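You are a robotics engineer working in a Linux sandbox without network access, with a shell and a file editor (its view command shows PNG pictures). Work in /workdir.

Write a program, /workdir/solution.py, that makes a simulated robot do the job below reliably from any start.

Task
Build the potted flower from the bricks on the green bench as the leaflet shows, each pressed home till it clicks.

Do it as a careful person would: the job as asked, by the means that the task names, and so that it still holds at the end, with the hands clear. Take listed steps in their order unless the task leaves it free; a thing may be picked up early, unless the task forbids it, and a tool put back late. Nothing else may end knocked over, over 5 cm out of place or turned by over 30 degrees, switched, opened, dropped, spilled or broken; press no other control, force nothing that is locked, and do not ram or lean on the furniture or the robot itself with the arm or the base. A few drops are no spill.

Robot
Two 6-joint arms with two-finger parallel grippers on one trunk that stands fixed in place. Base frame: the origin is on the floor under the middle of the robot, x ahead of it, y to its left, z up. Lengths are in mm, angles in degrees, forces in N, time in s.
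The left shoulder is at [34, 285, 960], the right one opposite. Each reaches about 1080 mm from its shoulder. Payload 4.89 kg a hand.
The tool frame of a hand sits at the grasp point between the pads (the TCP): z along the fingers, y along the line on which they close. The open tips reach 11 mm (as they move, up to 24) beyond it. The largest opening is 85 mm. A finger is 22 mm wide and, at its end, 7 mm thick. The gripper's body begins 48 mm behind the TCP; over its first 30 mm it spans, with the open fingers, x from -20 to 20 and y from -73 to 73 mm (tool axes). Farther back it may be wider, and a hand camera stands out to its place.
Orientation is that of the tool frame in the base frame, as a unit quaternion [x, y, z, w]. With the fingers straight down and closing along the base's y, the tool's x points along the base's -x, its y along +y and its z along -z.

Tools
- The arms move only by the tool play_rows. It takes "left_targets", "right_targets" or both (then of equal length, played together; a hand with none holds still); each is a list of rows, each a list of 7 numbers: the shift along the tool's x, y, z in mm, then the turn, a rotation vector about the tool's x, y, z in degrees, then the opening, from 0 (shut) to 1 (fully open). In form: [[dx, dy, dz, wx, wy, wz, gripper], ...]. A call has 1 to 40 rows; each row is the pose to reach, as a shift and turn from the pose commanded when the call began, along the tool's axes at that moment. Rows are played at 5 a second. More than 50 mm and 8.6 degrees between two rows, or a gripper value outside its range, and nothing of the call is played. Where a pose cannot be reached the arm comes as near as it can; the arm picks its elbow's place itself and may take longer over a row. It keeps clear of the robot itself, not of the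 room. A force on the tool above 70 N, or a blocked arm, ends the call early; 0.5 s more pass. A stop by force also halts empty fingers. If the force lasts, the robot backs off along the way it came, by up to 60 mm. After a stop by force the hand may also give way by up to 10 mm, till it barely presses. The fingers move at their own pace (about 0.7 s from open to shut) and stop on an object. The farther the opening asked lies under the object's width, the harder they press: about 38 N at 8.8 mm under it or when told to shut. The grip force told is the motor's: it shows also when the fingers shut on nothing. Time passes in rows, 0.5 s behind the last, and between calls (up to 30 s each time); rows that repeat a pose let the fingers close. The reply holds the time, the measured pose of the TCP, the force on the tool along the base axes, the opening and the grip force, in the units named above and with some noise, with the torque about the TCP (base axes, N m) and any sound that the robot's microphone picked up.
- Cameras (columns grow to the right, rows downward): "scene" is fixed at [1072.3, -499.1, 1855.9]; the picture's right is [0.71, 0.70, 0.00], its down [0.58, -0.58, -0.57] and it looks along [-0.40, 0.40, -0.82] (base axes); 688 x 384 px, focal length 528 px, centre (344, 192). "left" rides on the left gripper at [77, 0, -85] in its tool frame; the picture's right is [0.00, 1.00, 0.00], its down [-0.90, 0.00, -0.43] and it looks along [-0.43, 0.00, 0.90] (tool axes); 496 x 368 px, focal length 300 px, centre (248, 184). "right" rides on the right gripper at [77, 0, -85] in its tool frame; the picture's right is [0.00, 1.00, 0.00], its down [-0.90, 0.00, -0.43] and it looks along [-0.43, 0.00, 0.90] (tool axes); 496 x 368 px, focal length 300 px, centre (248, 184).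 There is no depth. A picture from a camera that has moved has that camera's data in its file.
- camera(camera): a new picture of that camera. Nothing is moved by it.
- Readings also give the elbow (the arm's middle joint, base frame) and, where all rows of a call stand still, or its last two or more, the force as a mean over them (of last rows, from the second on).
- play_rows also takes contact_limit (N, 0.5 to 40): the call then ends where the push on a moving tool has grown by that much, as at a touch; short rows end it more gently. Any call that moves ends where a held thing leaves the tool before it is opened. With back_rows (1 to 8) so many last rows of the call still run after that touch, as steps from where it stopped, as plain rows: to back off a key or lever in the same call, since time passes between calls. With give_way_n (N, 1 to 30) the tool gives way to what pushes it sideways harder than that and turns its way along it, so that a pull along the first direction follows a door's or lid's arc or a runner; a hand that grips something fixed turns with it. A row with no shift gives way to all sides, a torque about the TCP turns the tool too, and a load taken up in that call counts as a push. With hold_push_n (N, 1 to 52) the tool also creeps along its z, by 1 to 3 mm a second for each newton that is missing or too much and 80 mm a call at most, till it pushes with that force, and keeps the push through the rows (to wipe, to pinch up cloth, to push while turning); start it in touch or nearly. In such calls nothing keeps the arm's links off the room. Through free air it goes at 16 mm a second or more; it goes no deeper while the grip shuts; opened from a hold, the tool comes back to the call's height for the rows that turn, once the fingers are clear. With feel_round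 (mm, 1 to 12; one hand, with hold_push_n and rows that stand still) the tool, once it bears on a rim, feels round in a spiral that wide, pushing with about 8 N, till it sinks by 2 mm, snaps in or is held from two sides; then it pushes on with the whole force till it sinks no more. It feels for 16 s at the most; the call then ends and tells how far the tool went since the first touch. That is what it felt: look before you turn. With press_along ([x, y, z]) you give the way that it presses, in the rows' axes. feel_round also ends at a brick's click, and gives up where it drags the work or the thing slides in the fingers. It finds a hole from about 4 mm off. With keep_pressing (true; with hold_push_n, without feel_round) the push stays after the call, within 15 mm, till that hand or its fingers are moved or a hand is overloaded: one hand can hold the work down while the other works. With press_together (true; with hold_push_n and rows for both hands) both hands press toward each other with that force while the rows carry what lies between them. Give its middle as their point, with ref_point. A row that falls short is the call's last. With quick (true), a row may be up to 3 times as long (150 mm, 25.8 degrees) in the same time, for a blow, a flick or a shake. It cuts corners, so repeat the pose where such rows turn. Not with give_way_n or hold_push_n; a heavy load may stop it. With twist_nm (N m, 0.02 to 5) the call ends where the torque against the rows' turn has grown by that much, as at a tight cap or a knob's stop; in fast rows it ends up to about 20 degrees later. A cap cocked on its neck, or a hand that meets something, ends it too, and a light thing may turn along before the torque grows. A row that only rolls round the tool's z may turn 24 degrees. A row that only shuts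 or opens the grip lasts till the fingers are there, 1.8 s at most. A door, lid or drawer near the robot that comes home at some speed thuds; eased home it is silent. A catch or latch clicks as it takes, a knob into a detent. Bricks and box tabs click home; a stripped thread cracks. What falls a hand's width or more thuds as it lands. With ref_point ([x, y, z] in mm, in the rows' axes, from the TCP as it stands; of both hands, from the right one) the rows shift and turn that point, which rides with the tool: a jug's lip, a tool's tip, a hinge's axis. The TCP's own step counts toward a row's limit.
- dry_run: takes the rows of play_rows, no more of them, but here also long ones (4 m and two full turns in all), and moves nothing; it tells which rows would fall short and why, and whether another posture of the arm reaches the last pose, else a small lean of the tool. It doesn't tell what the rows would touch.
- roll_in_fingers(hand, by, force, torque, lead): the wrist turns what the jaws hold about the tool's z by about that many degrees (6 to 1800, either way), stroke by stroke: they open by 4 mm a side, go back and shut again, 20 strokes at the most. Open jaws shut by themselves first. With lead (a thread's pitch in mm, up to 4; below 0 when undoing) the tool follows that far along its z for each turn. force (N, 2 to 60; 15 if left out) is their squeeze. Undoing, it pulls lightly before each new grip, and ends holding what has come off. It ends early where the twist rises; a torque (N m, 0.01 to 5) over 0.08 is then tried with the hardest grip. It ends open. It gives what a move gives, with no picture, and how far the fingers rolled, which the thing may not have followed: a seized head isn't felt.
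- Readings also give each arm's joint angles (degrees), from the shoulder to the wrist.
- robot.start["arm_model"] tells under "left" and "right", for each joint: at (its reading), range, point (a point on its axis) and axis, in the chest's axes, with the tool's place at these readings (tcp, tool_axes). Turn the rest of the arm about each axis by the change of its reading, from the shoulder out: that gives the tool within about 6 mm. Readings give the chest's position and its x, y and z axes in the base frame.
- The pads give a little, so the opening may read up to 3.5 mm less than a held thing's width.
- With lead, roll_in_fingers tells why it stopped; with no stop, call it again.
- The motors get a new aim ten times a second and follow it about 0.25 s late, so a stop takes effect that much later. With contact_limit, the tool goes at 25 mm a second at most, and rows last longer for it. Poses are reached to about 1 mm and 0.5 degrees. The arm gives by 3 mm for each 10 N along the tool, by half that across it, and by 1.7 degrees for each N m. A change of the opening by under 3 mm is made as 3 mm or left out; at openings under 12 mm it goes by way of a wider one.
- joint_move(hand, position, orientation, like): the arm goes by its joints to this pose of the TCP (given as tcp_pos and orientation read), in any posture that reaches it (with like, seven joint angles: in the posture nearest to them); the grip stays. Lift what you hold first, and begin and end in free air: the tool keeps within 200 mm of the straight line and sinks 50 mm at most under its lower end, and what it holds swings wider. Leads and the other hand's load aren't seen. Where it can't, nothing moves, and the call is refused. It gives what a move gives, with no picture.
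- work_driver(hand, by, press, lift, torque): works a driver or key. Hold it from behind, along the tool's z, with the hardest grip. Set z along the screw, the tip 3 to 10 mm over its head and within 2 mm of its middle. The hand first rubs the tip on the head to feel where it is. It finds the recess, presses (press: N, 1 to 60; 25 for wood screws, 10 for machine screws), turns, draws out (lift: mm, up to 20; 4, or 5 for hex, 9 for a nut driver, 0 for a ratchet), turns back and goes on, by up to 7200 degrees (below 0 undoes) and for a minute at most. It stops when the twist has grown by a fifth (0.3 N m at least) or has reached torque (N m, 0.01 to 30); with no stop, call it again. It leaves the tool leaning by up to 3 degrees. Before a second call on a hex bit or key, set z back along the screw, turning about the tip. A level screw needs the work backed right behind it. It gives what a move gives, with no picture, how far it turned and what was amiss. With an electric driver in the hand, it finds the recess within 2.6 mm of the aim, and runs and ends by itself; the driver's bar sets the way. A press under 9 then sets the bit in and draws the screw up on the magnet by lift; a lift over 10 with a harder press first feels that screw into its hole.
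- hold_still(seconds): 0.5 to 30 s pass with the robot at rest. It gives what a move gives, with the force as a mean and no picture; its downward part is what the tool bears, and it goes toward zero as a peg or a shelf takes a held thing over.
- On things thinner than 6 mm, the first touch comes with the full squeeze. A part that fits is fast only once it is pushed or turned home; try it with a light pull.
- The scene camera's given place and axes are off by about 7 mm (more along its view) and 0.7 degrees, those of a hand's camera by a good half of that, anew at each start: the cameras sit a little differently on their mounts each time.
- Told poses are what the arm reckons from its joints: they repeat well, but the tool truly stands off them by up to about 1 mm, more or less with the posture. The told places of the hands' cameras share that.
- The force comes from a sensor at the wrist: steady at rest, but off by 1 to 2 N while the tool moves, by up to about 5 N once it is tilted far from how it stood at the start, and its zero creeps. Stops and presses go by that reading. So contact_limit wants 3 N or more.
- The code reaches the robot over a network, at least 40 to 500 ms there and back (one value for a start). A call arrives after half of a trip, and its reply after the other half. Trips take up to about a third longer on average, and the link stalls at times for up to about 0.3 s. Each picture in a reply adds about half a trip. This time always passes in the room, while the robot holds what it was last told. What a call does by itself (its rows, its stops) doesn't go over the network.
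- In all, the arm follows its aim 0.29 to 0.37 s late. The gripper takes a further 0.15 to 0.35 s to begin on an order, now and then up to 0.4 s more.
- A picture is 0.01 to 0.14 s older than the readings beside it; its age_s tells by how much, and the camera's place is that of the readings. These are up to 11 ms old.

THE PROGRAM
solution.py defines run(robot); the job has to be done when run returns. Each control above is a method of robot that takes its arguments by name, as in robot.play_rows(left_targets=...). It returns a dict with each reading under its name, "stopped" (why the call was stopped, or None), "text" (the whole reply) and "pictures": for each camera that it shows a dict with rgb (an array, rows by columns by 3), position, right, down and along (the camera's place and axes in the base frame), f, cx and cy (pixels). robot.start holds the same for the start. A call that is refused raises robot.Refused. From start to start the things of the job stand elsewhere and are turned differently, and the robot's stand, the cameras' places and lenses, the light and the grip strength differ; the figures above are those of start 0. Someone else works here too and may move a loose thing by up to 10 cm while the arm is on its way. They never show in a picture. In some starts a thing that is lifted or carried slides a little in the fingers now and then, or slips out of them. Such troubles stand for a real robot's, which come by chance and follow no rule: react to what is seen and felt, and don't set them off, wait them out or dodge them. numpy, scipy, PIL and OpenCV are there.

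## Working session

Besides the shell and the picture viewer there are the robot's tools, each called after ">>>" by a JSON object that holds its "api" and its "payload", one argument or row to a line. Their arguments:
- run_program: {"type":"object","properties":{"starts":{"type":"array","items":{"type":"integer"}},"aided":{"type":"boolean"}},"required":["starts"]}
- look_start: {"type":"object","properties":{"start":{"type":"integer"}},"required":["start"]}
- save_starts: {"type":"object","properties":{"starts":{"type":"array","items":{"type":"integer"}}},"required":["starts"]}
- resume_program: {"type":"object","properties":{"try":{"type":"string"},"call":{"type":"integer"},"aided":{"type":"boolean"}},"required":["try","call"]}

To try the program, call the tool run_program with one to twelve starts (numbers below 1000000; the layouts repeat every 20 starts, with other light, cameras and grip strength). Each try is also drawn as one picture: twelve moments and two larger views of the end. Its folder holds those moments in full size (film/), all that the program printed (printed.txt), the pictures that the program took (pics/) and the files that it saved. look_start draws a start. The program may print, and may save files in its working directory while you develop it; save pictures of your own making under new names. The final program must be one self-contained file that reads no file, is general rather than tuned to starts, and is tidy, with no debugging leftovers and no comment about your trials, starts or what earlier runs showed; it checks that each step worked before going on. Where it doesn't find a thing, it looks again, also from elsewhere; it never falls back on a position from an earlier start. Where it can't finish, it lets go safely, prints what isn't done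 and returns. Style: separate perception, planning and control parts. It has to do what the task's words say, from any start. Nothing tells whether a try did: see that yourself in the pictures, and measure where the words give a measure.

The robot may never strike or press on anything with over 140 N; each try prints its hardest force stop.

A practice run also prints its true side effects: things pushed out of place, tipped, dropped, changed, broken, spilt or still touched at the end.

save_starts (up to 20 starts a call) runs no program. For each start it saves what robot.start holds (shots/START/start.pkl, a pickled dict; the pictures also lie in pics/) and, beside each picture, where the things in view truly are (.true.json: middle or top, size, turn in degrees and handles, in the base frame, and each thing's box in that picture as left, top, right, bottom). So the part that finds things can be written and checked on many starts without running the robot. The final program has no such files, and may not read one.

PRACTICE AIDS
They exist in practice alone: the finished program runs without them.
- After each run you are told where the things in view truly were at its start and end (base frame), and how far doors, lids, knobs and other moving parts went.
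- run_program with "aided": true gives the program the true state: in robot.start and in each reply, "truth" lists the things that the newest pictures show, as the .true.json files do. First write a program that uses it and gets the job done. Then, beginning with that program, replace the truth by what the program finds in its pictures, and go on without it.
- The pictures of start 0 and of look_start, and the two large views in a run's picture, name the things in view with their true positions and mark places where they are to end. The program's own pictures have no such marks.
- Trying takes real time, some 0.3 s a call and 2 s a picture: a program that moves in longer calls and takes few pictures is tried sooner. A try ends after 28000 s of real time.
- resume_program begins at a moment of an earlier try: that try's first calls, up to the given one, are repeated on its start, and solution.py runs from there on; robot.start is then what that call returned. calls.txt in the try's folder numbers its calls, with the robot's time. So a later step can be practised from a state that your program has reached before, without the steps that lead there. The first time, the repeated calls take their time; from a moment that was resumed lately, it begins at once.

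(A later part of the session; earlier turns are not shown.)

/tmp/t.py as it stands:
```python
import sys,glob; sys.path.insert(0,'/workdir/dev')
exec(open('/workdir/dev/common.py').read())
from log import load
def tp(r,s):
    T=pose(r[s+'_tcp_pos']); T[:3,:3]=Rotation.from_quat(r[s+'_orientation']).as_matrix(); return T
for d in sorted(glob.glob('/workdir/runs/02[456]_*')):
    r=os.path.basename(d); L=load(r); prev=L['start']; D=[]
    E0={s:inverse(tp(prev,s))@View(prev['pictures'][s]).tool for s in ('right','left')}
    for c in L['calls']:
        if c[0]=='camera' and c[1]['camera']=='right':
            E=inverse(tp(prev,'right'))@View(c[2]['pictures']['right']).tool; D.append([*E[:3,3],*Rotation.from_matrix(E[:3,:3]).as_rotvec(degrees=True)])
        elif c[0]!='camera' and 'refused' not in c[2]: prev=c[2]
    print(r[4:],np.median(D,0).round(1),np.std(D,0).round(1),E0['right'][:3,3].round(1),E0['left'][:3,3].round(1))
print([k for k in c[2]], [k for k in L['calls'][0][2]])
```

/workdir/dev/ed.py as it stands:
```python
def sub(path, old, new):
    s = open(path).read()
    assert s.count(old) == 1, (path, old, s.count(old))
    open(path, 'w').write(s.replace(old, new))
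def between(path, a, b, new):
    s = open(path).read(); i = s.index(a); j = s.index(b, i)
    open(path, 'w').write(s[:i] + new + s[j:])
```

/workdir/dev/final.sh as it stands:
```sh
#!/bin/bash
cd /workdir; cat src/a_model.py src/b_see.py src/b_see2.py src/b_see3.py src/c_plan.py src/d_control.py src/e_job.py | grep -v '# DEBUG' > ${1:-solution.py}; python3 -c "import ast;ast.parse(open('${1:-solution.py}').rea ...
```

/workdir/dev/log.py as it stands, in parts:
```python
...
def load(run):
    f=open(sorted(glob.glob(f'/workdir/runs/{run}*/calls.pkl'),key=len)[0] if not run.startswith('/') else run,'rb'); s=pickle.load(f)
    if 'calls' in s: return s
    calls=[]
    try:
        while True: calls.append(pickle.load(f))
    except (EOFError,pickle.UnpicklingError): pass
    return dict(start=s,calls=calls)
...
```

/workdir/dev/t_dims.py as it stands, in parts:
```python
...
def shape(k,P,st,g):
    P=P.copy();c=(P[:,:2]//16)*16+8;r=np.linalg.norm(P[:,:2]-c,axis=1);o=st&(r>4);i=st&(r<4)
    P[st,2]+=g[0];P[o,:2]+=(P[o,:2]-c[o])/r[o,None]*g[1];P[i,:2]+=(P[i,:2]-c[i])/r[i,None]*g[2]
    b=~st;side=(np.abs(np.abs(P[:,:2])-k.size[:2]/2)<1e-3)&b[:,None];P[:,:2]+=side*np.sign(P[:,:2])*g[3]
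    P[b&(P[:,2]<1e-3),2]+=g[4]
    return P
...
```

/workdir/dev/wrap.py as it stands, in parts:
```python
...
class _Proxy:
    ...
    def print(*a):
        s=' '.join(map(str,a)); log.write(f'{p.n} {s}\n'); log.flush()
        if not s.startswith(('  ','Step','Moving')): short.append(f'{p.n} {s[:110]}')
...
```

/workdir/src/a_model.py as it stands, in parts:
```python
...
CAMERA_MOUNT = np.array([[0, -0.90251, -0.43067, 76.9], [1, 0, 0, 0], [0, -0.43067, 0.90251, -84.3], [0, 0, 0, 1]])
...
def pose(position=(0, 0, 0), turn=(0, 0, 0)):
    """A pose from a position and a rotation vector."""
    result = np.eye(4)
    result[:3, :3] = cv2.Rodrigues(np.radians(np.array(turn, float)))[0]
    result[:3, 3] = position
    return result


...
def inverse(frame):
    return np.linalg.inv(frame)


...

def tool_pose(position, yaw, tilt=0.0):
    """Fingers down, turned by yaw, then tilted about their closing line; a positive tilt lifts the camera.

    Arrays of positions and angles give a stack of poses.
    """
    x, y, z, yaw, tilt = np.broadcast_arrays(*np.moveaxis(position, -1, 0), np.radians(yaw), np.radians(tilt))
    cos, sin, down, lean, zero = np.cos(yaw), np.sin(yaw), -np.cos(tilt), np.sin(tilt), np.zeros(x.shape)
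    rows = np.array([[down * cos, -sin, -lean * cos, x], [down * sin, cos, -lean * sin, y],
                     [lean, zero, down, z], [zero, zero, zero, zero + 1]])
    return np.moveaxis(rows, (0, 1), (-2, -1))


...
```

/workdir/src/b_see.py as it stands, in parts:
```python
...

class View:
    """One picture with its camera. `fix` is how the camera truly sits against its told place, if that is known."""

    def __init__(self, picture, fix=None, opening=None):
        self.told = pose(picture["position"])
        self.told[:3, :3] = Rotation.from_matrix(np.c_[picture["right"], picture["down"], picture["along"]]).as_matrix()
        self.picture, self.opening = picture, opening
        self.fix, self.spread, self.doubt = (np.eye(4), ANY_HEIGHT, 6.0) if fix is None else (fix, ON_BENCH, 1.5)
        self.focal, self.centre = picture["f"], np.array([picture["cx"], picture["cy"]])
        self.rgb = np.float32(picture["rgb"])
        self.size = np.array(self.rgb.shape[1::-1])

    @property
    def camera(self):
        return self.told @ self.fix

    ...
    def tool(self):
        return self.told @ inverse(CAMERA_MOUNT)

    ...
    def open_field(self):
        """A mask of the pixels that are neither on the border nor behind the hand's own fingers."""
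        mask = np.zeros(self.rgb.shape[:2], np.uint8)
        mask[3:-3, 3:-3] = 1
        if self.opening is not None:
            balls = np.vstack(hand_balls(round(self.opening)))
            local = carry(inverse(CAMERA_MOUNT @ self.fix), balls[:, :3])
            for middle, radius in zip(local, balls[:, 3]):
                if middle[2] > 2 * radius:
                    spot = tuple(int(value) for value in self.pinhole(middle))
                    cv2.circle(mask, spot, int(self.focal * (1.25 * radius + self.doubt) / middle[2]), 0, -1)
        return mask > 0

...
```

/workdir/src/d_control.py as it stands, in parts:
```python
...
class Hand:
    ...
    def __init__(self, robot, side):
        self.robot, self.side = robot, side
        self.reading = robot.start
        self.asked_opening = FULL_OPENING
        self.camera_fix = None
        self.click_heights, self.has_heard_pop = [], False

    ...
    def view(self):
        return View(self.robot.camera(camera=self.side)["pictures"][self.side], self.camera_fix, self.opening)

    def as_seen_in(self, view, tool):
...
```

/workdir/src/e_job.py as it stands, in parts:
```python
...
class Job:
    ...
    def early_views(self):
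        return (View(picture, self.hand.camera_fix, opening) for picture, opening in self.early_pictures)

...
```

```bash
cd /workdir; sed -n 260,290p src/b_see3.py; cat > /tmp/t2.py <<'E'
import sys,glob; sys.path.insert(0,'/workdir/dev')
exec(open('/workdir/dev/common.py').read())
def tp(r,s):
    T=pose(r[s+'_tcp_pos']); T[:3,:3]=Rotation.from_quat(r[s+'_orientation']).as_matrix(); return T
for d in sorted(os.listdir('/workdir/shots'),key=int):
    S=pickle.load(open(f'/workdir/shots/{d}/start.pkl','rb'))
    out=[]
    for s in ('right','left'):
        E=inverse(tp(S,s))@View(S['pictures'][s]).tool
        out+= [E[:3,3].round(1), Rotation.from_matrix(E[:3,:3]).as_rotvec(degrees=True).round(1), S['pictures'][s]['f'], S['pictures'][s]['rgb'].shape[:2]]
    p=S['pictures']['scene']
    print(d,*out,np.round(p['position']),p['f'])
E
OMP_NUM_THREADS=1 python3 /tmp/t2.py
```

```text
    fits = [(view, fit) for view, fit in fits if judge(view, moved(plate, fit)).edges > 0.65]
    corners, spread = corners_of(plate[0].box), np.array([4, 4, 10, 0.4, 0.4, 0.4, 20, 20, 20])

    def sights(numbers):
        frame = base @ level_pose(*numbers[6:8], 0, numbers[8])
        return [(view, view.told @ pose(numbers[:3], numbers[3:6]), plate, frame, ()) for view, _ in fits]

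    def misses(numbers):
        return np.array([view.pinhole(carry(inverse(camera) @ frame, corners)) - view.project(carry(fit, corners))
                         for (view, camera, _, frame, _), (_, fit) in zip(sights(numbers), fits)])

    while len(fits) >= 3:
        rough = least_squares(lambda numbers: np.append(misses(numbers), numbers / spread), np.zeros(9)).x
        errors = np.mean(misses(rough) ** 2, (1, 2))
        if np.sqrt(errors.mean()) < 1.2:
            numbers = rough + align(lambda change: sights(rough + change), spread, FINE_REACHES[2:])
            return pose(numbers[:3], numbers[3:6])
        del fits[errors.argmax()]
    return None


CELL = 15.0
CELLS = np.stack(np.meshgrid(np.arange(0, 1230, CELL), np.arange(-1230, 1230, CELL), indexing="ij"), -1)
Clue = namedtuple("Clue", "colour spot")


def cells_near(spot, radius):
    return np.linalg.norm(CELLS - spot[:2], axis=2) < radius


def well_seen(cameras, points):
0 [-0.   0.5 -0. ] [-0.1 -0.  -0. ] 299.9 (368, 496) [ 0.8 -0.4 -1. ] [-0.1 -0.   0. ] 299.9 (368, 496) [1072. -499. 1856.] 527.5
1 [-0.2 -0.6  0.2] [ 0. -0. -0.] 299.9 (368, 496) [-1.   0.1 -0.7] [-0.  -0.1  0. ] 299.9 (368, 496) [1391. -593. 1609.] 527.5
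2 [-0.3  0.2  0. ] [ 0.  0. -0.] 299.9 (368, 496) [ 0.7 -0.3 -0.6] [ 0.  -0.1  0. ] 299.9 (368, 496) [1441. -675. 1542.] 527.5
3 [ 0.5  0.2 -0.2] [-0.  -0.  -0.1] 299.9 (368, 496) [-0.4 -1.2 -0.8] [-0. -0. -0.] 299.9 (368, 496) [1176. -731. 1753.] 527.5
4 [ 0.3  0.  -0.1] [0. 0. 0.] 299.9 (368, 496) [-0.1 -0.9 -0.6] [-0.   0.1 -0. ] 299.9 (368, 496) [1228. -364. 1429.] 485.1
5 [-0.3  0.5  0.1] [-0.   0.  -0.1] 299.9 (368, 496) [ 0.9  0.8 -0.5] [ 0.  0. -0.] 299.9 (368, 496) [1293. -492. 1352.] 508.7
6 [-0.2  0.2  0.1] [0.1 0.1 0. ] 299.9 (368, 496) [ 0.7 -0.1 -0.4] [ 0.1  0.1 -0. ] 299.9 (368, 496) [1068. -424. 1583.] 407.8
7 [-0.3 -0.   0.3] [0.  0.1 0.1] 299.9 (368, 496) [ 0.4  0.2 -0.4] [-0.   0.1  0.1] 299.9 (368, 496) [1146. -634. 1447.] 491.6
8 [ 0.  -0.6 -0.4] [ 0.  0. -0.] 299.9 (368, 496) [-0.5  0.3 -0.3] [0.1 0.1 0.1] 299.9 (368, 496) [1054. -784. 1898.] 527.5
9 [-0.3 -0.9 -0. ] [ 0.  -0.   0.1] 299.9 (368, 496) [-0.8  0.1 -0.5] [0.  0.  0.1] 299.9 (368, 496) [-116. -242. 1387.] 517.6
10 [0.1 0.3 0.2] [-0.   0.1  0.1] 299.9 (368, 496) [ 0.6  0.1 -0.6] [-0.1  0.1  0.1] 299.9 (368, 496) [1706. -632. 1983.] 527.5
11 [-0.3 -0.2  0.2] [0.1 0.1 0.1] 299.9 (368, 496) [ 0.   0.7 -0.7] [ 0.  0. -0.] 299.9 (368, 496) [  608. -1063.  1587.] 455.6
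12 [-0.3 -0.3  0.2] [-0.   0.   0.1] 299.9 (368, 496) [ 0.5  1.1 -0.5] [-0.1  0.1  0. ] 299.9 (368, 496) [  96. -208. 1615.] 419.5
13 [-0.5 -0.1 -0. ] [-0. -0. -0.] 299.9 (368, 496) [ 0.2  0.8 -0.7] [ 0. -0.  0.] 299.9 (368, 496) [1524. -538. 1812.] 527.5
14 [ 0.1  0.2 -0. ] [-0.  0.  0.] 299.9 (368, 496) [ 0.5 -0.3 -0.5] [ 0.1  0.1 -0. ] 299.9 (368, 496) [1298. -532. 1820.] 527.5
15 [0.7 0.1 0. ] [0.  0.1 0.1] 299.9 (368, 496) [ 0.2 -1.  -0.4] [0.  0.1 0.1] 299.9 (368, 496) [1355. -533. 1817.] 527.5
16 [-0.3  0.3  0.4] [-0.   0.1  0. ] 299.9 (368, 496) [ 0.4  0.7 -0.7] [-0.1 -0.   0. ] 299.9 (368, 496) [1595. -537. 1590.] 527.5
17 [-0.1 -0.1 -0.1] [-0.1  0.  -0. ] 299.9 (368, 496) [-0.6  0.6 -0.7] [-0.   0.  -0.1] 299.9 (368, 496) [1576. -618. 2135.] 527.5
18 [ 0.  -0.1  0.2] [-0.1  0.1 -0. ] 299.9 (368, 496) [ 0.   0.9 -0.7] [-0.   0.1  0. ] 299.9 (368, 496) [ 182. -446. 1571.] 520.1
19 [-0.4  0.3  0.2] [0.1 0.  0. ] 299.9 (368, 496) [ 0.2  0.3 -0.6] [0.1 0.  0. ] 299.9 (368, 496) [1002. -318. 1635.] 510.8
9300 [-0.4 -0.3  0.2] [ 0.   0.1 -0.1] 299.9 (368, 496) [-0.4  1.  -0.5] [ 0.   0.1 -0.1] 299.9 (368, 496) [1026. -398. 1463.] 450.2
9320 [-2.2 -0.6  4.6] [0.  0.  0.1] 299.9 (368, 496) [-0.9  0.3 -0.7] [0. 0. 0.] 299.9 (368, 496) [ 938. -298. 1587.] 449.0
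9321 [ 0.1  0.2 -0. ] [ 0.   0.1 -0.1] 299.9 (368, 496) [ 0.1 -0.9 -0.1] [ 0.1  0.1 -0.1] 299.9 (368, 496) [1290. -551. 1757.] 527.5
9322 [-0.5 -0.1  0.4] [0.2 0.1 0. ] 299.9 (368, 496) [3.2 0.6 0.5] [0.1 0.1 0. ] 299.9 (368, 496) [1257. -294. 1481.] 380.6
9340 [-0.4  0.3  0.3] [-0.1 -0.  -0.1] 299.9 (368, 496) [-0.4  1.  -0.8] [-0.   0.  -0.1] 299.9 (368, 496) [1328. -300. 1738.] 527.5
20001 [ 0.3 -0.2  0.4] [-0.   0.1  0.1] 299.9 (368, 496) [-0.4 -0.6 -0.4] [0.  0.2 0.1] 299.9 (368, 496) [1384. -450. 1708.] 527.5
20002 [ 0.4 -0.2  0. ] [-0.   0.   0.1] 299.9 (368, 496) [ 0.  -1.  -0.4] [0.1 0.  0.1] 299.9 (368, 496) [1268. -310. 1461.] 391.5
20003 [-0.3  0.5  0.4] [ 0.1  0.1 -0. ] 299.9 (368, 496) [ 1.   0.1 -0.4] [0.1 0.1 0. ] 299.9 (368, 496) [1067. -588. 1419.] 493.0
20004 [-0.3  0.1  0.2] [-0.1 -0.   0. ] 299.9 (368, 496) [ 0.1  1.  -0.9] [-0.1 -0.  -0. ] 299.9 (368, 496) [ -78. -240. 1478.] 481.1
20005 [-0.2  0.1 -0.1] [-0.  -0.1 -0. ] 299.9 (368, 496) [-1.1  0.2 -0.6] [-0.  -0.1 -0.1] 299.9 (368, 496) [1650. -547. 1493.] 527.5
31006 [0.4 0.3 0.2] [ 0.1  0.  -0. ] 299.9 (368, 496) [ 0.8 -0.8 -0.7] [-0.  0.  0.] 299.9 (368, 496) [1220. -545. 1373.] 404.2
31007 [ 0.3 -0.1  0.1] [0.  0.1 0.1] 299.9 (368, 496) [-0.2 -0.8 -0.6] [-0.  0.  0.] 299.9 (368, 496) [1564. -613. 2190.] 527.5
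31008 [ 0.3 -0.2  0.1] [ 0.1  0.  -0. ] 299.9 (368, 496) [-0.7  0.3 -0.7] [ 0.   0.1 -0. ] 299.9 (368, 496) [1436. -732. 1645.] 527.5
31009 [-1.5 -0.1  2.4] [0.1 0.  0.1] 299.9 (368, 496) [ 0.2  0.8 -0.7] [ 0.1 -0.  -0. ] 299.9 (368, 496) [   7. -197. 1546.] 494.9
31010 [-0.3 -0.3 -0. ] [-0.1 -0.1 -0. ] 299.9 (368, 496) [-1.1  0.4 -0.5] [-0.1 -0.1 -0. ] 299.9 (368, 496) [1151. -301. 1564.] 374.2
442011 [ 0.2 -0.8  0.2] [ 0.1 -0.   0.1] 299.9 (368, 496) [-1.1 -0.4 -0.3] [ 0.1 -0.   0.1] 299.9 (368, 496) [  584. -1584.  1516.] 527.5
442012 [ 0.3  0.3 -0.1] [ 0. -0. -0.] 299.9 (368, 496) [-0.1 -1.  -0.5] [0.  0.  0.1] 299.9 (368, 496) [1071. -370. 1576.] 423.4
442013 [ 0.3 -0.   0.3] [-0.   0.1 -0. ] 299.9 (368, 496) [ 0.1 -0.6 -0.5] [-0.1  0.1 -0.1] 299.9 (368, 496) [1320. -635. 1365.] 459.5
442014 [-0.1 -0.2  0.1] [-0.1  0.1  0.1] 299.9 (368, 496) [ 0.2  0.6 -0.6] [-0.   0.   0.1] 299.9 (368, 496) [1093. -241. 1609.] 406.3
442015 [-0.6  0.1  0.5] [0.  0.1 0.1] 299.9 (368, 496) [ 0.   0.7 -0.6] [0.  0.1 0.1] 299.9 (368, 496) [1885. -826. 1714.] 527.5
```

```bash
cd /workdir; OMP_NUM_THREADS=1 python3 /tmp/t.py; cat dev/t_mount.py
```

```text
start44 [ 0.3  0.2  0.3  0.   0.1 -0.1] [0.4 0.4 0.2 0.1 0.1 0. ] [-0.  -0.3  0.3] [-1.  -0.2 -0.6]
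start46 [-0.1  0.4  0.2 -0.1  0.   0. ] [0.3 0.3 0.2 0.1 0.1 0. ] [0.1 0.5 0.2] [ 0.6 -0.1 -0.7]
start48 [-0.3  0.   0.2 -0.   0.  -0. ] [0.3 0.4 0.2 0.  0.  0. ] [0.1 0.3 0.1] [ 0.8 -0.1 -0.4]
start50 [-0.3  0.   0.2 -0.  -0.  -0. ] [0.3 0.4 0.2 0.1 0.1 0. ] [-0.1  0.6  0.6] [ 1.2  0.5 -0.5]
start51 [ 0.2  0.2  0.2  0.1  0.1 -0.1] [0.2 0.3 0.2 0.1 0.1 0. ] [ 0.5 -0.   0.1] [ 0.7 -0.7 -0.6]
start52 [-0.4 -0.1  0.1  0.  -0.   0. ] [0.3 0.3 0.2 0.1 0.1 0.1] [-0.5  0.2  0. ] [ 0.6  0.4 -0.6]
start54 [ 0.1  0.3  0.1  0.   0.  -0. ] [0.2 0.2 0.2 0.1 0.1 0. ] [0.2 0.3 0.1] [ 0.4 -0.8 -0.7]
start55 [-0.3 -0.1  0.2  0.   0.  -0. ] [0.2 0.3 0.2 0.  0.1 0. ] [-0.2  0.3 -0.2] [ 0.6  0.9 -0.6]
start57 [ 0.1 -0.3  0.1 -0.   0.   0.1] [0.3 0.2 0.2 0.  0.  0. ] [-0.  -0.4  0.1] [-0.9  0.1 -0.9]
start58 [-0.1  0.4  0.3 -0.   0.  -0.1] [0.4 0.4 0.2 0.  0.  0. ] [-0.3  0.8 -0. ] [ 1.1 -0.2 -0.6]
start60 [ 0.3  0.   0.2  0.   0.  -0.1] [0.2 0.3 0.2 0.1 0.  0. ] [ 0.5 -0.2  0.4] [-0.9 -0.6 -0.6]
start61 [0.3 0.  0.2 0.  0.  0. ] [0.3 0.4 0.2 0.1 0.1 0. ] [ 0.5 -0.3  0.2] [-0.6 -0.8 -0.1]
start62 [ 0.2 -0.2  0.2 -0.   0.  -0. ] [0.4 0.3 0.2 0.  0.1 0. ] [ 0.1 -0.6  0.2] [-1.1  0.1 -0.6]
start63 [-0.1  0.1  0.   0.1 -0.1  0. ] [0.2 0.1 0.1 0.1 0.1 0. ] [0.2 0.2 0. ] [ 0.1 -1.  -0.7]
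start64 [-0.2 -0.   0.1 -0.   0.  -0.1] [0.2 0.2 0.1 0.  0.  0. ] [-0.7  0.3  0.3] [ 0.4  1.  -0.5]
start65 [-0.1  0.3  0.3 -0.   0.1  0. ] [0.4 0.3 0.2 0.1 0.1 0.1] [0.3 0.5 0.5] [ 0.8 -0.7 -0.3]
start66 [-0.1  0.2  0.2  0.1  0.1 -0.1] [0.2 0.2 0.2 0.1 0.1 0.1] [-0.4 -0.1 -0.2] [ 1.   0.4 -0.7]
start67 [ 0.3 -0.1  0.2  0.   0.1  0. ] [0.2 0.3 0.2 0.1 0.1 0. ] [ 0.4 -0.2  0.1] [-0.7 -0.7 -0.6]
start68 [-0.3 -0.1  0.2 -0.  -0.  -0. ] [0.3 0.4 0.2 0.1 0.1 0. ] [-0.4  0.1  0.3] [ 0.3  1.  -1. ]
start69 [-0.3  0.1  0.2 -0.   0.   0. ] [0.2 0.3 0.2 0.  0.  0. ] [0.1 0.2 0.1] [ 0.9  0.2 -0.6]
start70 [ 0.1  0.2  0.1 -0.   0.   0. ] [0.3 0.3 0.2 0.1 0.  0. ] [0.3 0.  0.2] [-0.1 -0.8 -0.7]
start73 [ 0.2  0.   0.1 -0.   0.   0. ] [0.3 0.3 0.2 0.  0.1 0. ] [ 0.3 -0.   0.1] [-0.2 -0.9 -0.4]
start1011 [ 0.2  0.   0.1  0.  -0.   0. ] [0.2 0.3 0.2 0.1 0.1 0. ] [ 0.3 -0.   0.1] [-0.2 -0.7 -0.5]
start10401 [ 0.1 -0.2  0.   0.  -0.   0. ] [0.2 0.3 0.2 0.1 0.1 0. ] [ 0.1 -0.4  0. ] [-0.8 -0.2 -0.7]
start11502 [ 0.1 -0.1  0.1 -0.   0.1 -0. ] [0.3 0.3 0.2 0.1 0.1 0.1] [ 0.2 -0.5 -0.1] [-0.6  0.6 -0.3]
start12603 [-0.1 -0.2  0.2  0.   0.1  0. ] [0.3 0.2 0.2 0.1 0.1 0.1] [-0.  -0.2 -0. ] [-0.   0.5 -0.5]
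start2412 [ 0.2  0.3  0.2 -0.  -0.   0. ] [0.3 0.3 0.2 0.1 0.1 0. ] [0.6 0.1 0.2] [-0.2 -0.9 -0.9]
start3714 [-0.  -0.2  0.  -0.1 -0.1  0.1] [0.2 0.2 0.2 0.1 0.1 0. ] [-0.2 -0.1 -0.2] [-0.4  0.5 -0.9]
start4815 [ 0.3 -0.3  0.2  0.   0.   0.1] [0.4 0.3 0.1 0.1 0.  0. ] [ 0.1 -0.4  0.5] [-0.9 -0.  -0.9]
start5916 [ 0.  -0.5  0.1  0.1  0.   0. ] [0.4 0.4 0.2 0.1 0.1 0. ] [-0.3 -0.6  0.2] [-0.5  0.4 -0.6]
start6017 [-0.  -0.2  0.2 -0.   0.  -0. ] [0.2 0.2 0.2 0.1 0.1 0.1] [-0.5 -0.2  0.2] [ 0.   1.2 -0.8]
start7118 [ 0.   0.   0.1 -0.  -0.  -0.1] [0.2 0.2 0.2 0.1 0.1 0. ] [ 0.1 -0.   0.2] [-1.   0.7 -0.7]
start8219 [-0.1 -0.3  0.  -0.  -0.1  0. ] [0.3 0.3 0.2 0.1 0.1 0. ] [-0.5 -0.2 -0. ] [-0.2  0.7 -1. ]
start9320 [-1.9 -0.4  4.6  0.   0.   0. ] [0.3 0.3 0.2 0.1 0.  0. ] [-2.2 -0.6  4.6] [-0.9  0.3 -0.7]
['stopped', 'text', 'time_s', 'left_tcp_pos', 'left_orientation', 'left_contact_force', 'left_mean force', 'left_torque', 'left_width', 'left_grip_force', 'left_joint angles', 'left_elbow', 'right_tcp_pos', 'right_orientation', 'right_contact_force', 'right_mean force', 'right_torque', 'right_width', 'right_grip_force', 'right_joint angles', 'right_elbow', "right joints allow a turn about the tool's z of", 'chest position', 'chest axes', 'pictures'] ['stopped', 'text', 'taken', 'pictures']
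exec(open('/workdir/dev/common.py').read())
class R: pass
for s in range(20):
    r=R();r.start=pickle.load(open(f'/workdir/shots/{s}/start.pkl','rb'));o=''
    for side in('left','right'):
        v=View(r.start['pictures'][side]);d=inverse(Hand(r,side).pose@CAMERA_MOUNT)@v.told
        o+=f" {d[:3,3]} {Rotation.from_matrix(d[:3,:3]).as_rotvec(degrees=True)} {v.focal} {v.centre} {v.size}"
    print(s,o,[(t['centre'],t['yaw']) for c in ('scene','left','right') for t in json.load(open(f'/workdir/shots/{s}/pics/000_{c}.true.json'))['things'] if 'leaf' in t['name']][:1])
```

```bash
cd /workdir; cat > /tmp/e.py <<'E'
import sys; sys.path.insert(0,'/workdir/dev')
from ed import sub
sub('src/a_model.py','''def tool_pose(position''','''def typical_pose(poses):
    poses = np.array(poses)
    return pose(np.median(poses[:, :3, 3], 0), Rotation.from_matrix(poses[:, :3, :3]).mean().as_rotvec(degrees=True))


def tool_pose(position''')
sub('src/b_see.py','''class View:
    """One picture with its camera. `fix` is how the camera truly sits against its told place, if that is known."""

    def __init__(self, picture, fix=None, opening=None):
        self.told = pose(picture["position"])
        self.told[:3, :3] = Rotation.from_matrix(np.c_[picture["right"], picture["down"], picture["along"]]).as_matrix()
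        self.picture, self.opening = picture, opening
''','''def told_camera(picture):
    camera = pose(picture["position"])
    camera[:3, :3] = Rotation.from_matrix(np.c_[picture["right"], picture["down"], picture["along"]]).as_matrix()
    return camera


class View:
    """One picture with its camera. `fix` is how the camera truly sits against its told place, if that is known.

    For a hand's camera, `mount` is its told place in the tool frame and `opening` that of the fingers.
    """

    def __init__(self, picture, fix=None, opening=None, mount=USUAL_MOUNT):
        self.picture, self.opening, self.mount, self.told = picture, opening, mount, told_camera(picture)
''')
sub('src/b_see.py','return self.told @ inverse(CAMERA_MOUNT)','return self.told @ inverse(self.mount)')
sub('src/b_see.py','inverse(CAMERA_MOUNT @ self.fix)','inverse(self.mount @ self.fix)')
sub('src/d_control.py','''        self.camera_fix = None
''','''        self.camera_fix, self.told_mounts = None, []
''')
sub('src/d_control.py','''        return View(self.robot.camera(camera=self.side)["pictures"][self.side], self.camera_fix, self.opening)
''','''        picture = self.robot.camera(camera=self.side)["pictures"][self.side]
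        self.told_mounts.append(inverse(self.pose) @ told_camera(picture))
        return self.view_of(picture, self.opening)

    def view_of(self, picture, opening):
        return View(picture, self.camera_fix, opening, typical_pose(self.told_mounts))
''')
sub('src/e_job.py','''(View(picture, self.hand.camera_fix, opening) for picture''','''(self.hand.view_of(picture, opening) for picture''')
E
python3 /tmp/e.py; sed -i 's/CAMERA_MOUNT/USUAL_MOUNT/g' src/*.py; grep -n "USUAL_MOUNT" src/*.py; grep -n "CAMERA_MOUNT" dev/*.py | head; cat dev/wrap.py
```

```text
src/a_model.py:96:USUAL_MOUNT = np.array([[0, -0.90251, -0.43067, 76.9], [1, 0, 0, 0], [0, -0.43067, 0.90251, -84.3], [0, 0, 0, 1]])
src/b_see.py:31:    def __init__(self, picture, fix=None, opening=None, mount=USUAL_MOUNT):
src/c_plan.py:192:    gains = np.concatenate([well_seen(np.float32(batch @ USUAL_MOUNT), points) @ interest[chosen]
src/c_plan.py:199:    sight = carry(USUAL_MOUNT, np.outer((190, 260, 340), (0, -0.17, 1)))
src/c_plan.py:203:    lines = (tools @ USUAL_MOUNT)[:, :3, 3] - spot
src/c_plan.py:518:            hand = carry(grasp.tool, [(0, 0, 0), (0, 0, -100), USUAL_MOUNT[:3, 3]])
dev/t_mount.py:6:        v=View(r.start['pictures'][side]);d=inverse(Hand(r,side).pose@CAMERA_MOUNT)@v.told

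# ---- development logger (not part of the final program)
import pickle as _pickle, time as _time, traceback as _tb, resource as _res, builtins as _b
_run=run
class _Proxy:
    def __init__(s,r):
        s._r=r; s.start=r.start; s.Refused=r.Refused; s.n=0; s.pics=0; s.f=open('calls.pkl','wb'); _pickle.dump(r.start,s.f)
    def __getattr__(s,n):
        f=getattr(s._r,n)
        def g(**kw):
            s.n+=1; s.pics+=n=='camera'
            try: r=f(**kw)
            except Exception as e:
                _pickle.dump((n,kw,{'refused':str(e)}),s.f); raise
            _pickle.dump((n,kw,r),s.f); s.f.flush()
            if 'leant' in r.get('text',''): print('!!!',[l for l in r['text'].split('\n') if 'leant' in l])
            return r
        return g
def run(robot):
    global print
    p=_Proxy(robot); log=open('log.txt','w'); t=_time.time(); short=[]
    def print(*a):
        s=' '.join(map(str,a)); log.write(f'{p.n} {s}\n'); log.flush()
        if not s.startswith(('  ','Step','Moving')): short.append(f'{p.n} {s[:110]}')
    try: globals().get('experiment',_run)(p)
    except Exception: print('CRASH',_tb.format_exc()[-100:]); log.write(_tb.format_exc())
    finally:
        p.f.close(); log.close()
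        _b.print('\n'.join(short[-4:]))
        _b.print(f'{len(short)} notes, {p.n} calls, {p.pics} pics, cpu {_time.process_time():.0f}s, real {_time.time()-t:.0f}s, rss {_res.getrusage(0).ru_maxrss//1024}MB')
```

```bash
cd /workdir; python3 dev/log.py 026_start7118 148 165; echo; python3 dev/log.py 026_start9320 160 172; grep -v "^   " runs/026_start7118/printed.txt | head -50; grep -v "^   " runs/026_start6017/printed.txt | head -50
```

```text
148 t314 play r n6 g0 {'hold_push_n': 1} p[690.9 -37.3 788.2] (-13, 0) F[0.6 0.3 1.9] w63.6  
149 t316 play r n3 g76  p[691.2 -37.1 787.4] (-13, 0) F[-0.2 -0.3  0.8] w76.4  
150 t318 play r n6 g76  p[691.3 -36.7 845.4] (-13, 0) F[ 0.3  0.2 -0.5] w76.4  
151 camera right
152 t321 play r n8 g76  p[854.8 -45.8 813.6] (-14, 0) F[-0.1  0.  -0.9] w76.4  
153 camera right
154 t323 play r n5 g76  p[855.2 -45.1 782.6] (-14, 0) F[-1.  -0.1  0.3] w76.4  
155 t326 play r n13 g76 {'contact_limit': 5.0} p[855.4 -44.  757.2] (-14, 0) F[-0.2  0.9  6.4] w67.6  stopped in row 13 (right hand): the force on the tool changed by as mu
156 t327 play r n3 g76  p[854.3 -47.2 758. ] (-14, 0) F[ 0.3 -0.4 -0.5] w76.0  stopped in row 2 (right hand): the held thing left the tool; the comma
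157 t329 hold r n1 g0 {'seconds': 1.0} p[854.3 -47.1 758. ] (-14, 0) F[ 0.5 -0.9 -1. ] w76.0  
158 t330 play r n5 g76  p[854.1 -47.  788. ] (-14, 0) F[ 0.5 -0.4  0. ] w76.0  
159 t334 play r n12 g85  p[ 675.2  119.1 1020.5] (-49, 0) F[ 0.5 -0.5 -0.5] w84.7  
160 camera right
161 t341 play r n24 g76  p[562.7   2.5 827.4] (-250, 0) F[ 0.6 -1.   0.2] w76.0  
162 t343 play r n4 g76  p[554.1  -4.1 813.7] (-240, 0) F[ 0.3 -0.6 -0.6] w76.0  
163 camera right
164 t345 play r n5 g76  p[554.6  -4.6 782.3] (-240, 0) F[ 0.3 -0.3  0.2] w76.0  

160 t353 play r n3 g76  p[535.4 -18.3 793.9] (78, 0) F[0.3 0.2 1.3] w76.4  
161 t355 play r n6 g76  p[535.3 -18.5 849.7] (78, 0) F[ 0.7 -0.3  0.1] w76.4  
162 camera right
163 t360 play r n16 g76  p[ 649.5 -146.9  812.9] (-12, 0) F[ 0.7 -0.1  0.4] w76.4  
164 camera right
165 t363 play r n5 g76  p[ 646.4 -145.9  787.2] (-11, 0) F[0.9 0.4 0.4] w76.4  
166 t364 play r n3 g76  p[ 647.4 -146.7  787.2] (-11, 0) F[1.3 0.5 0.6] w76.4  
167 t368 play r n13 g76 {'contact_limit': 5.0} p[ 647.7 -146.2  756.1] (-12, 0) F[ 0.3 -1.2  6. ] w71.2  stopped in row 13 (right hand): the force on the tool changed by as mu
168 t369 play r n3 g76  p[ 646.7 -145.5  757.8] (-12, 0) F[0.5 0.5 0.4] w76.0  stopped in row 2 (right hand): the held thing left the tool; the comma
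169 t370 hold r n1 g0 {'seconds': 1.0} p[ 646.6 -145.6  758. ] (-12, 0) F[ 0.5  0.1 -0.5] w76.0  
170 t372 play r n5 g76  p[ 646.6 -145.3  787.8] (-12, 0) F[-0.2  0.2  0.2] w76.0  
171 t375 play r n11 g85  p[ 824.7  -30.3 1019.3] (-3, 0) F[0.9 0.2 0.5] w85.2  
157 Trouble: the right arm was stopped in row 2 (right hand): the held thing left the tool.
218 Trouble: the black 2x4 plate has slid in the fingers.
473 A joint may have sprung, so the flower gets a last press from the top.
489 The potted flower is built.
4 notes, 490 calls, 78 pics, cpu 68s, real 1310s, rss 212MB
218 Trouble: the black 2x4 plate has slid in the fingers.
262 Trouble: the black 2x4 plate has slid in the fingers.
306 Trouble: the black 2x4 plate has slid in the fingers.
567 The potted flower is built.
4 notes, 569 calls, 108 pics, cpu 80s, real 1457s, rss 213MB
```

```bash
cd /workdir; python3 dev/log.py 026_start6017 160 345 | cut -c1-150
```

```text
160 t322 play r n6 g0 {'hold_push_n': 30} p[645.3 -96.3 788.1] (-4, -1) F[-5.  -1.5 29.3] w63.6 click 
161 t324 play r n6 g0 {'hold_push_n': 1} p[645.5 -96.3 788.4] (-4, 0) F[ 0.3 -0.4  0.9] w63.6  
162 t326 play r n3 g76  p[645.5 -96.4 787.4] (-5, 0) F[0.3 0.  0.7] w76.4  
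163 t328 play r n6 g76  p[645.7 -96.3 845.2] (-4, 0) F[ 0.3 -0.3 -0.2] w76.4  
164 camera right
165 t330 play r n7 g76  p[662.8  25.1 812.3] (17, 0) F[-0.2 -0.9 -0.1] w76.4  
166 camera right
167 t332 play r n5 g76  p[663.4  25.6 782.1] (17, 0) F[ 0.3 -0.3  0.5] w76.4  
168 t336 play r n13 g76 {'contact_limit': 5.0} p[663.9  25.5 753.3] (17, 0) F[ 0.7 -0.9  2.1] w76.4  stopped in row 13 (right hand): the force on the 
169 t337 play r n3 g76  p[664.2  26.2 757.4] (16, 0) F[ 0.1 -0.4  0.1] w76.4  
170 t338 play r n3 g76  p[663.   26.3 758.6] (17, 0) F[ 0.4 -0.4  0. ] w76.4  
171 t340 play r n3 g0  p[663.1  26.3 758.7] (17, 0) F[ 0.4 -0.1  0.2] w63.6  
172 t342 play r n5 g0  p[662.7  26.  788.1] (17, 0) F[ 0.5 -0.2  0. ] w63.6  
173 t345 play r n15 g0  p[ 628.2 -110.6  832.9] (86, 0) F[ 0.5 -0.2  0. ] w63.6  
174 camera right
175 t347 play r n3 g0  p[ 628.3 -112.1  834.4] (86, -1) F[ 0.6  0.  -0.3] w63.6  
176 t350 play r n9 g0 {'contact_limit': 5.0} p[ 629.1 -112.3  810.7] (85, 0) F[-0.1 -0.3  0.8] w63.6  
177 t351 play r n3 g0  p[ 627.9 -112.5  810.9] (85, 0) F[ 0.4 -0.5  0.4] w63.6  
178 t352 play r n3 g0  p[ 628.4 -111.7  810.8] (85, 0) F[ 0.  -0.4  0.3] w63.6  
179 t354 play r n4 g0 {'contact_limit': 4} p[ 628.4 -111.7  806.8] (85, 0) F[ 0.8 -0.7  1. ] w63.6  stopped in row 4 (right hand): the force on the to
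180 t356 play r n6 g0 {'hold_push_n': 8} p[ 628.3 -111.8  806.7] (85, -1) F[0.5 0.9 9. ] w63.6  
181 t357 play r n6 g0 {'hold_push_n': 14} p[ 628.4 -111.8  806.4] (85, -1) F[-0.6  0.3 13.2] w63.6  
182 t359 play r n6 g0 {'hold_push_n': 21} p[ 628.5 -111.9  803.7] (85, -1) F[-2.1 -0.1 18. ] w63.6  
183 t361 play r n6 g0 {'hold_push_n': 30} p[ 628.5 -111.6  800.4] (85, 0) F[-5.1 -1.4 28.5] w63.6 click 
184 t363 play r n6 g0 {'hold_push_n': 1} p[ 628.5 -111.5  800.6] (85, 0) F[ 0.  -0.4  0.5] w63.6  
185 t364 play r n3 g76  p[ 628.5 -111.5  800.6] (85, 0) F[ 0.1 -0.5  0.4] w75.6  
186 t366 play r n6 g76  p[ 628.7 -112.9  859.9] (85, 0) F[-0.1 -0.1 -0.1] w75.6  
187 camera right
188 t371 play r n18 g76  p[ 475.7 -152.6  812.3] (-24, 0) F[ 0.7 -0.5  0.2] w75.6  
189 camera right
190 t373 play r n5 g76  p[ 475.3 -152.1  782.1] (-24, 0) F[ 0.5 -0.6  0.5] w75.6  
191 t376 play r n13 g76 {'contact_limit': 5.0} p[ 476.3 -151.   753.9] (-24, 0) F[1.  0.3 1.4] w75.6  stopped in row 12 (right hand): the force on the
192 t378 play r n3 g76  p[ 474.9 -152.3  758. ] (-24, 0) F[ 0.3 -0.2 -0.1] w75.6  
193 t379 play r n3 g76  p[ 475.5 -151.3  757.9] (-24, 0) F[ 0.4 -0.2 -0.1] w75.6  
194 t381 play r n3 g0  p[ 475.6 -151.5  758. ] (-24, 0) F[ 0.3 -0.7  0.2] w63.6  
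195 t382 play r n5 g0  p[ 475.7 -151.9  787.9] (-24, 0) F[ 0.5  0.  -0.3] w63.6  
196 t387 play r n21 g0  p[630.5 -79.  833.7] (85, 0) F[ 0.1  0.  -0.2] w63.6  
197 camera right
198 t389 play r n3 g0  p[632.  -78.7 834.1] (86, 0) F[ 0.2 -0.5  0.3] w63.6  
199 t392 play r n10 g0 {'contact_limit': 5.0} p[630.8 -80.1 809.7] (85, -1) F[ 0.2 -0.1  0.5] w63.6  
200 t393 play r n3 g0  p[631.8 -80.7 809.7] (85, 0) F[ 0.4 -0.3  0.4] w63.6  
201 t394 play r n3 g0  p[631.9 -80.7 809.8] (85, 0) F[ 0.4 -0.3  0.4] w63.6  
202 t395 play r n4 g0 {'contact_limit': 4} p[631.6 -80.8 809.2] (85, 0) F[-0.2 -0.5  1. ] w63.6  stopped in row 3 (right hand): the force on the tool 
203 t397 play r n6 g0 {'hold_push_n': 8} p[631.6 -80.9 809.2] (85, 0) F[0.5 1.3 9. ] w63.6  
204 t399 play r n6 g0 {'hold_push_n': 14} p[631.9 -80.9 807.6] (85, 0) F[-0.9  0.9 12.1] w63.6  
205 t401 play r n6 g0 {'hold_push_n': 21} p[631.8 -80.7 807.1] (85, 0) F[-1.  -2.1 19.1] w63.6  
206 t403 play r n6 g0 {'hold_push_n': 30} p[631.6 -80.7 805.4] (85, -1) F[-2.6 -2.4 28.8] w63.6  
207 t405 play r n6 g0 {'hold_push_n': 1} p[631.3 -81.2 805.6] (86, 0) F[ 0.2 -0.2  0.9] w63.6  
208 t406 play r n6 g0 {'hold_push_n': 8} p[631.4 -81.2 805.4] (86, -1) F[0.3 0.9 8.9] w63.6  
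209 t408 play r n6 g0 {'hold_push_n': 14} p[631.4 -81.1 805.4] (86, -1) F[ 1.1 -0.9 12.8] w63.6  
210 t410 play r n6 g0 {'hold_push_n': 21} p[631.4 -81.1 805.4] (86, -1) F[-1.2 -2.  22. ] w63.6  
211 t412 play r n6 g0 {'hold_push_n': 30} p[631.6 -81.  804.5] (86, -1) F[-2.9 -3.1 29.4] w63.6  
212 t414 play r n6 g0 {'hold_push_n': 1} p[631.7 -80.9 804.8] (86, 0) F[ 0.1 -0.4  0.5] w63.6  
213 camera right
214 t415 play r n3 g0  p[631.4 -81.  811.8] (86, 0) F[ 0.2 -0.4 -0.7] w63.6  
215 camera right
216 t417 play r n3 g0  p[631.5 -81.2 825.1] (86, 0) F[ 0.3 -0.4 -0.2] w63.6  
217 camera right
218 t418 hold r n1 g0 {'seconds': 1.0} p[631.5 -81.2 825.1] (86, 0) F[ 0.3 -0.3 -0.2] w63.6  
219 camera right
220 camera right
221 t421 play r n3 g0  p[630.9 -81.2 831.5] (86, 0) F[ 0.4 -0.2 -0.3] w63.6  
222 camera right
223 t423 play r n3 g0  p[630.9 -81.  844.7] (86, 0) F[ 0.6 -0.4 -0.3] w63.6  
224 camera right
225 t424 play r n5 g0  p[631.1 -81.2 874.7] (86, 0) F[ 0.3 -0.2 -0.6] w63.6  
226 t427 play r n8 g0  p[646.   57.7 787.9] (-266, -6) F[ 0.4 -0.7  0.2] w63.6  
227 camera right
228 t430 play r n14 g0 {'contact_limit': 5.0} p[646.   58.5 758.3] (-266, -5) F[0.2 0.4 0.9] w63.6  stopped in row 13 (right hand): the force on the t
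229 t432 play r n3 g76  p[646.   58.5 758.3] (-266, -5) F[0.2 0.4 0.1] w75.6  
230 t434 play r n6 g76  p[645.6  57.8 812.9] (-266, -5) F[ 0.1  0.  -0.3] w75.6  
231 camera right
232 t436 play r n3 g76  p[646.2  59.4 813.3] (-266, 0) F[ 0.3 -0.4  0.1] w75.6  
233 camera right
234 t437 play r n5 g76  p[645.9  58.8 781.4] (-266, 0) F[ 0.9 -0.6  0.4] w75.6  
235 t441 play r n13 g76 {'contact_limit': 5.0} p[645.9  59.4 753.7] (-265, 0) F[ 0.8 -0.7  1.2] w75.6  stopped in row 13 (right hand): the force on th
236 t442 play r n3 g76  p[645.6  59.5 757.6] (-266, 0) F[0.5 0.  0.2] w75.6  
237 t443 play r n3 g76  p[646.3  59.1 758.6] (-265, 0) F[ 0.3 -0.1  0.1] w75.6  
238 t445 play r n3 g0  p[646.2  59.1 758.6] (-265, 0) F[ 0.5  0.1 -0.1] w63.6  
239 t447 play r n5 g0  p[646.3  59.3 788. ] (-265, 0) F[ 0.1 -0.2 -0.3] w63.6  
240 t449 play r n7 g0  p[629.8 -79.9 831.8] (85, 0) F[ 0.2 -0.1  0.3] w63.6  
241 camera right
242 t452 play r n3 g0  p[631.6 -79.8 835.1] (85, 0) F[ 0.1 -0.1  0. ] w63.6  
243 t454 play r n10 g0 {'contact_limit': 5.0} p[631.4 -80.5 811.6] (85, 0) F[ 0.2 -0.5  0.6] w63.6  
244 t456 play r n3 g0  p[630.9 -81.4 810.6] (85, 0) F[ 0.3 -0.5  0.3] w63.6  
245 t457 play r n3 g0  p[631.  -81.5 810.5] (85, 0) F[ 0.4 -0.4  0.2] w63.6  
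246 t458 play r n4 g0 {'contact_limit': 4} p[631.3 -81.5 810.2] (85, 0) F[0.3 0.1 0.6] w63.6  stopped in row 3 (right hand): the force on the tool cha
247 t460 play r n6 g0 {'hold_push_n': 8} p[631.  -81.8 810. ] (85, 0) F[-1.7 -0.1  9.3] w63.6  
248 t462 play r n6 g0 {'hold_push_n': 14} p[630.8 -81.5 807.7] (85, 0) F[-0.8  1.5 13.2] w63.6  
249 t464 play r n6 g0 {'hold_push_n': 21} p[630.8 -81.5 807.6] (85, 0) F[-0.4 -1.3 19.7] w63.6  
250 t466 play r n6 g0 {'hold_push_n': 30} p[631.  -81.3 805.2] (85, 0) F[-0.3 -0.5 29.1] w63.6  
251 t467 play r n6 g0 {'hold_push_n': 1} p[630.8 -81.5 805.5] (85, 0) F[0.2 0.1 1.2] w63.6  
252 t469 play r n6 g0 {'hold_push_n': 8} p[630.9 -81.5 805.3] (85, 0) F[0.7 1.4 6.8] w63.6  
253 t471 play r n6 g0 {'hold_push_n': 14} p[630.8 -81.5 805.2] (85, 0) F[ 1.3 -0.7 13.2] w63.6  
254 t473 play r n6 g0 {'hold_push_n': 21} p[630.9 -81.5 805.2] (85, 0) F[-1.1 -2.  22.2] w63.6  
255 t475 play r n6 g0 {'hold_push_n': 30} p[630.9 -81.6 804.8] (85, 0) F[-2.7 -2.7 29.5] w63.6  
256 t477 play r n6 g0 {'hold_push_n': 1} p[631.  -81.6 805.1] (85, 0) F[ 0.3 -0.3  0.8] w63.6  
257 camera right
258 t478 play r n3 g0  p[630.9 -81.5 811.7] (85, 0) F[ 0.1 -0.3  0. ] w63.6  
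259 camera right
260 t479 play r n3 g0  p[630.9 -81.4 824.7] (85, 0) F[ 0.  -0.2  0. ] w63.6  
261 camera right
262 t481 hold r n1 g0 {'seconds': 1.0} p[630.9 -81.4 824.7] (85, 0) F[ 0.2 -0.2 -0.1] w63.6  
263 camera right
264 camera right
265 t484 play r n3 g0  p[630.6 -81.6 832.1] (85, 0) F[ 0.1 -0.3 -0.4] w63.6  
266 camera right
267 t485 play r n3 g0  p[630.5 -81.4 844.9] (85, 0) F[ 0.4 -0.3 -0.4] w63.6  
268 camera right
269 t487 play r n5 g0  p[630.  -81.3 875.2] (85, 0) F[ 0.6  0.1 -0.4] w63.6  
270 t489 play r n8 g0  p[645.6  57.3 787. ] (-266, -5) F[-0.1 -0.6  0.4] w63.6  
271 camera right
272 t493 play r n14 g0 {'contact_limit': 5.0} p[645.7  56.9 758.3] (-266, -5) F[0.2 0.  0.8] w63.6  stopped in row 13 (right hand): the force on the t
273 t495 play r n3 g76  p[645.7  57.  758.3] (-266, -4) F[-0.1 -0.1  0.2] w75.6  
274 t497 play r n6 g76  p[645.4  56.9 813.1] (-266, -5) F[ 0.3 -0.1 -0.2] w75.6  
275 camera right
276 t498 play r n3 g76  p[646.3  58.1 813.3] (-265, 0) F[ 0.3 -0.1 -0.2] w75.6  
277 camera right
278 t500 play r n5 g76  p[646.   57.9 781.9] (-266, 0) F[ 0.4 -0.3  0.1] w75.6  
279 t503 play r n13 g76 {'contact_limit': 5.0} p[646.2  58.  753.4] (-266, 0) F[ 0.1 -0.4  1.2] w75.6  stopped in row 13 (right hand): the force on th
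280 t504 play r n3 g76  p[646.2  59.2 757.5] (-266, 0) F[ 0.2 -0.3 -0.2] w75.6  
281 t506 play r n3 g76  p[646.3  57.7 757.7] (-266, 0) F[ 0.2 -0.4 -0.6] w75.6  
282 t508 play r n3 g0  p[646.3  57.8 757.8] (-266, 0) F[ 0.  -0.3 -0.2] w63.6  
283 t510 play r n5 g0  p[646.   57.9 788. ] (-266, 0) F[ 0.4 -0.5 -0.3] w63.6  
284 t512 play r n7 g0  p[630.1 -80.2 832.8] (85, 0) F[0.2 0.  0.1] w63.6  
285 camera right
286 t514 play r n3 g0  p[631.4 -80.  833.8] (85, -1) F[ 0.  -0.1  0. ] w63.6  
287 t516 play r n9 g0 {'contact_limit': 5.0} p[630.3 -79.7 810.2] (85, -1) F[ 0.3 -0.3  0.7] w63.6  
288 t517 play r n3 g0  p[630.7 -81.6 810.1] (85, 0) F[0.5 0.  0.4] w63.6  
289 t518 play r n3 g0  p[630.6 -81.8 809.3] (85, -1) F[0.4 0.  0.7] w63.6  
290 t520 play r n4 g0 {'contact_limit': 4} p[630.7 -81.7 809.3] (85, -1) F[0.1 0.1 0.8] w63.6  stopped in row 3 (right hand): the force on the tool ch
291 t522 play r n6 g0 {'hold_push_n': 8} p[630.8 -81.8 809. ] (85, -1) F[-0.1  1.3  8. ] w63.6  
292 t523 play r n6 g0 {'hold_push_n': 14} p[630.8 -81.6 807. ] (85, 0) F[-1.2  1.3 13.6] w63.6  
293 t525 play r n6 g0 {'hold_push_n': 21} p[630.9 -81.6 806.9] (85, -1) F[-3.3  0.1 21.6] w63.6  
294 t527 play r n6 g0 {'hold_push_n': 30} p[631.3 -81.5 805.1] (85, -1) F[-1.2 -0.4 29.1] w63.6  
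295 t529 play r n6 g0 {'hold_push_n': 1} p[630.9 -81.9 805.4] (85, -1) F[0.2 0.  0.5] w63.6  
296 t531 play r n6 g0 {'hold_push_n': 8} p[631.  -81.8 805.2] (85, -1) F[-1.2 -0.8  7. ] w63.6  
297 t532 play r n6 g0 {'hold_push_n': 14} p[631.1 -81.9 805.1] (85, -1) F[-1.5  0.5 13.1] w63.6  
298 t534 play r n6 g0 {'hold_push_n': 21} p[631.1 -81.8 805.1] (85, -1) F[-1.3 -1.7 21.7] w63.6  
299 t536 play r n6 g0 {'hold_push_n': 30} p[631.1 -82.  804.7] (85, -1) F[-3.2 -2.6 29.1] w63.6  
300 t538 play r n6 g0 {'hold_push_n': 1} p[631.2 -81.9 805. ] (85, -1) F[0.2 0.1 0.6] w63.6  
301 camera right
302 t539 play r n3 g0  p[631.1 -81.8 811.1] (85, -1) F[ 0.4 -0.5 -0.6] w63.6  
303 camera right
304 t541 play r n3 g0  p[631.1 -81.7 824.3] (85, -1) F[ 0.4 -0.3 -0.2] w63.6  
305 camera right
306 t543 hold r n1 g0 {'seconds': 1.0} p[631.2 -81.7 824.2] (85, -1) F[ 0.5 -0.4 -0.6] w63.6  
307 camera right
308 camera right
309 t545 play r n3 g0  p[630.9 -81.8 831.1] (85, -1) F[ 0.4 -0.2 -0.2] w63.6  
310 camera right
311 t547 play r n3 g0  p[630.8 -82.  844.3] (85, -1) F[ 0.  -0.1 -0.3] w63.6  
312 camera right
313 t548 play r n5 g0  p[630.9 -81.8 874.4] (85, -1) F[ 0.3 -0.1 -0.5] w63.6  
314 t551 play r n8 g0  p[645.1  57.7 787.3] (-266, -6) F[ 0.4 -0.6  0.4] w63.6  
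315 camera right
316 t554 play r n14 g0 {'contact_limit': 5.0} p[646.   57.8 758.5] (-266, -6) F[ 0.5 -0.2  0.8] w63.6  stopped in row 13 (right hand): the force on th
317 t556 play r n3 g76  p[646.   57.8 758.6] (-266, -6) F[ 0.6 -0.1  0.3] w75.6  
318 t558 play r n6 g76  p[645.7  57.7 813.2] (-266, -6) F[ 0.3  0.1 -0.3] w75.6  
319 camera right
320 t560 play r n3 g76  p[646.   59.1 813.6] (-266, 0) F[ 0.2 -0.3  0.1] w75.6  
321 camera right
322 t562 play r n5 g76  p[646.1  59.  781.5] (-265, 0) F[ 0.5 -0.1 -0.1] w75.6  
323 t563 play r n3 g76  p[645.2  59.7 782.6] (-266, 0) F[ 0.7 -0.2  0.3] w75.6  
324 t566 play r n13 g76 {'contact_limit': 5.0} p[646.7  58.9 753.5] (-266, 0) F[ 0.3 -0.4  1.9] w75.6  stopped in row 13 (right hand): the force on th
325 t567 play r n3 g76  p[645.1  58.7 757.3] (-265, 0) F[ 0.4 -0.4 -0.6] w75.6  
326 t569 play r n3 g76  p[645.9  59.7 758.3] (-266, 0) F[ 0.3 -0.8 -0.5] w75.6  
327 t570 play r n3 g0  p[645.9  59.7 758.6] (-266, 0) F[-0.5 -0.8  2.3] w63.6  
328 t572 play r n5 g0  p[645.8  59.8 788.3] (-266, 0) F[ 0.3 -0.1 -0.5] w63.6  
329 t574 play r n7 g0  p[630.3 -80.2 832.2] (85, 0) F[-0.1  0.2 -0.1] w63.6  
330 camera right
331 t576 play r n3 g0  p[630.7 -78.3 835.5] (85, 0) F[ 0.3 -0.2 -0.2] w63.6  
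332 t579 play r n10 g0 {'contact_limit': 5.0} p[631.2 -79.4 810. ] (85, 1) F[ 0.4 -0.1  0.5] w63.6  
333 t580 play r n3 g0  p[630.5 -80.5 809.8] (85, 1) F[0.1 0.2 0.6] w63.6  
334 t581 play r n3 g0  p[630.6 -80.7 809.8] (85, 0) F[0.5 0.  0.3] w63.6  
335 t583 play r n4 g0 {'contact_limit': 4} p[630.6 -80.5 806.9] (86, 0) F[0.6 0.1 0.3] w63.6  stopped in row 4 (right hand): the force on the tool cha
336 t584 play r n6 g0 {'hold_push_n': 8} p[630.3 -80.5 806.8] (86, 0) F[ 1.6 -0.4  8.3] w63.6  
337 t586 play r n6 g0 {'hold_push_n': 14} p[630.3 -80.5 806.5] (86, 0) F[ 0.9 -0.9 12.9] w63.6  
338 t588 play r n6 g0 {'hold_push_n': 21} p[630.3 -80.4 803.3] (86, 0) F[-3.  -0.2 18.3] w63.6  
339 t590 play r n6 g0 {'hold_push_n': 30} p[630.3 -80.5 800.7] (86, 0) F[-1.5 -0.8 29.2] w63.6 click 
340 t592 play r n6 g0 {'hold_push_n': 1} p[630.4 -80.5 801. ] (86, 0) F[ 0.  -0.4  0.7] w63.6  
341 t594 play r n3 g76  p[630.2 -80.7 800.8] (86, 0) F[-0.1 -0.4  0.4] w75.6  
342 t595 play r n6 g76  p[630.4 -80.7 859.1] (86, 0) F[ 0.4 -0.5  0.1] w75.6  
343 camera right
344 t599 play r n13 g44  p[ 801.2 -203.7  823. ] (14, 0) F[0.3 0.1 0.2] w44.8  
```

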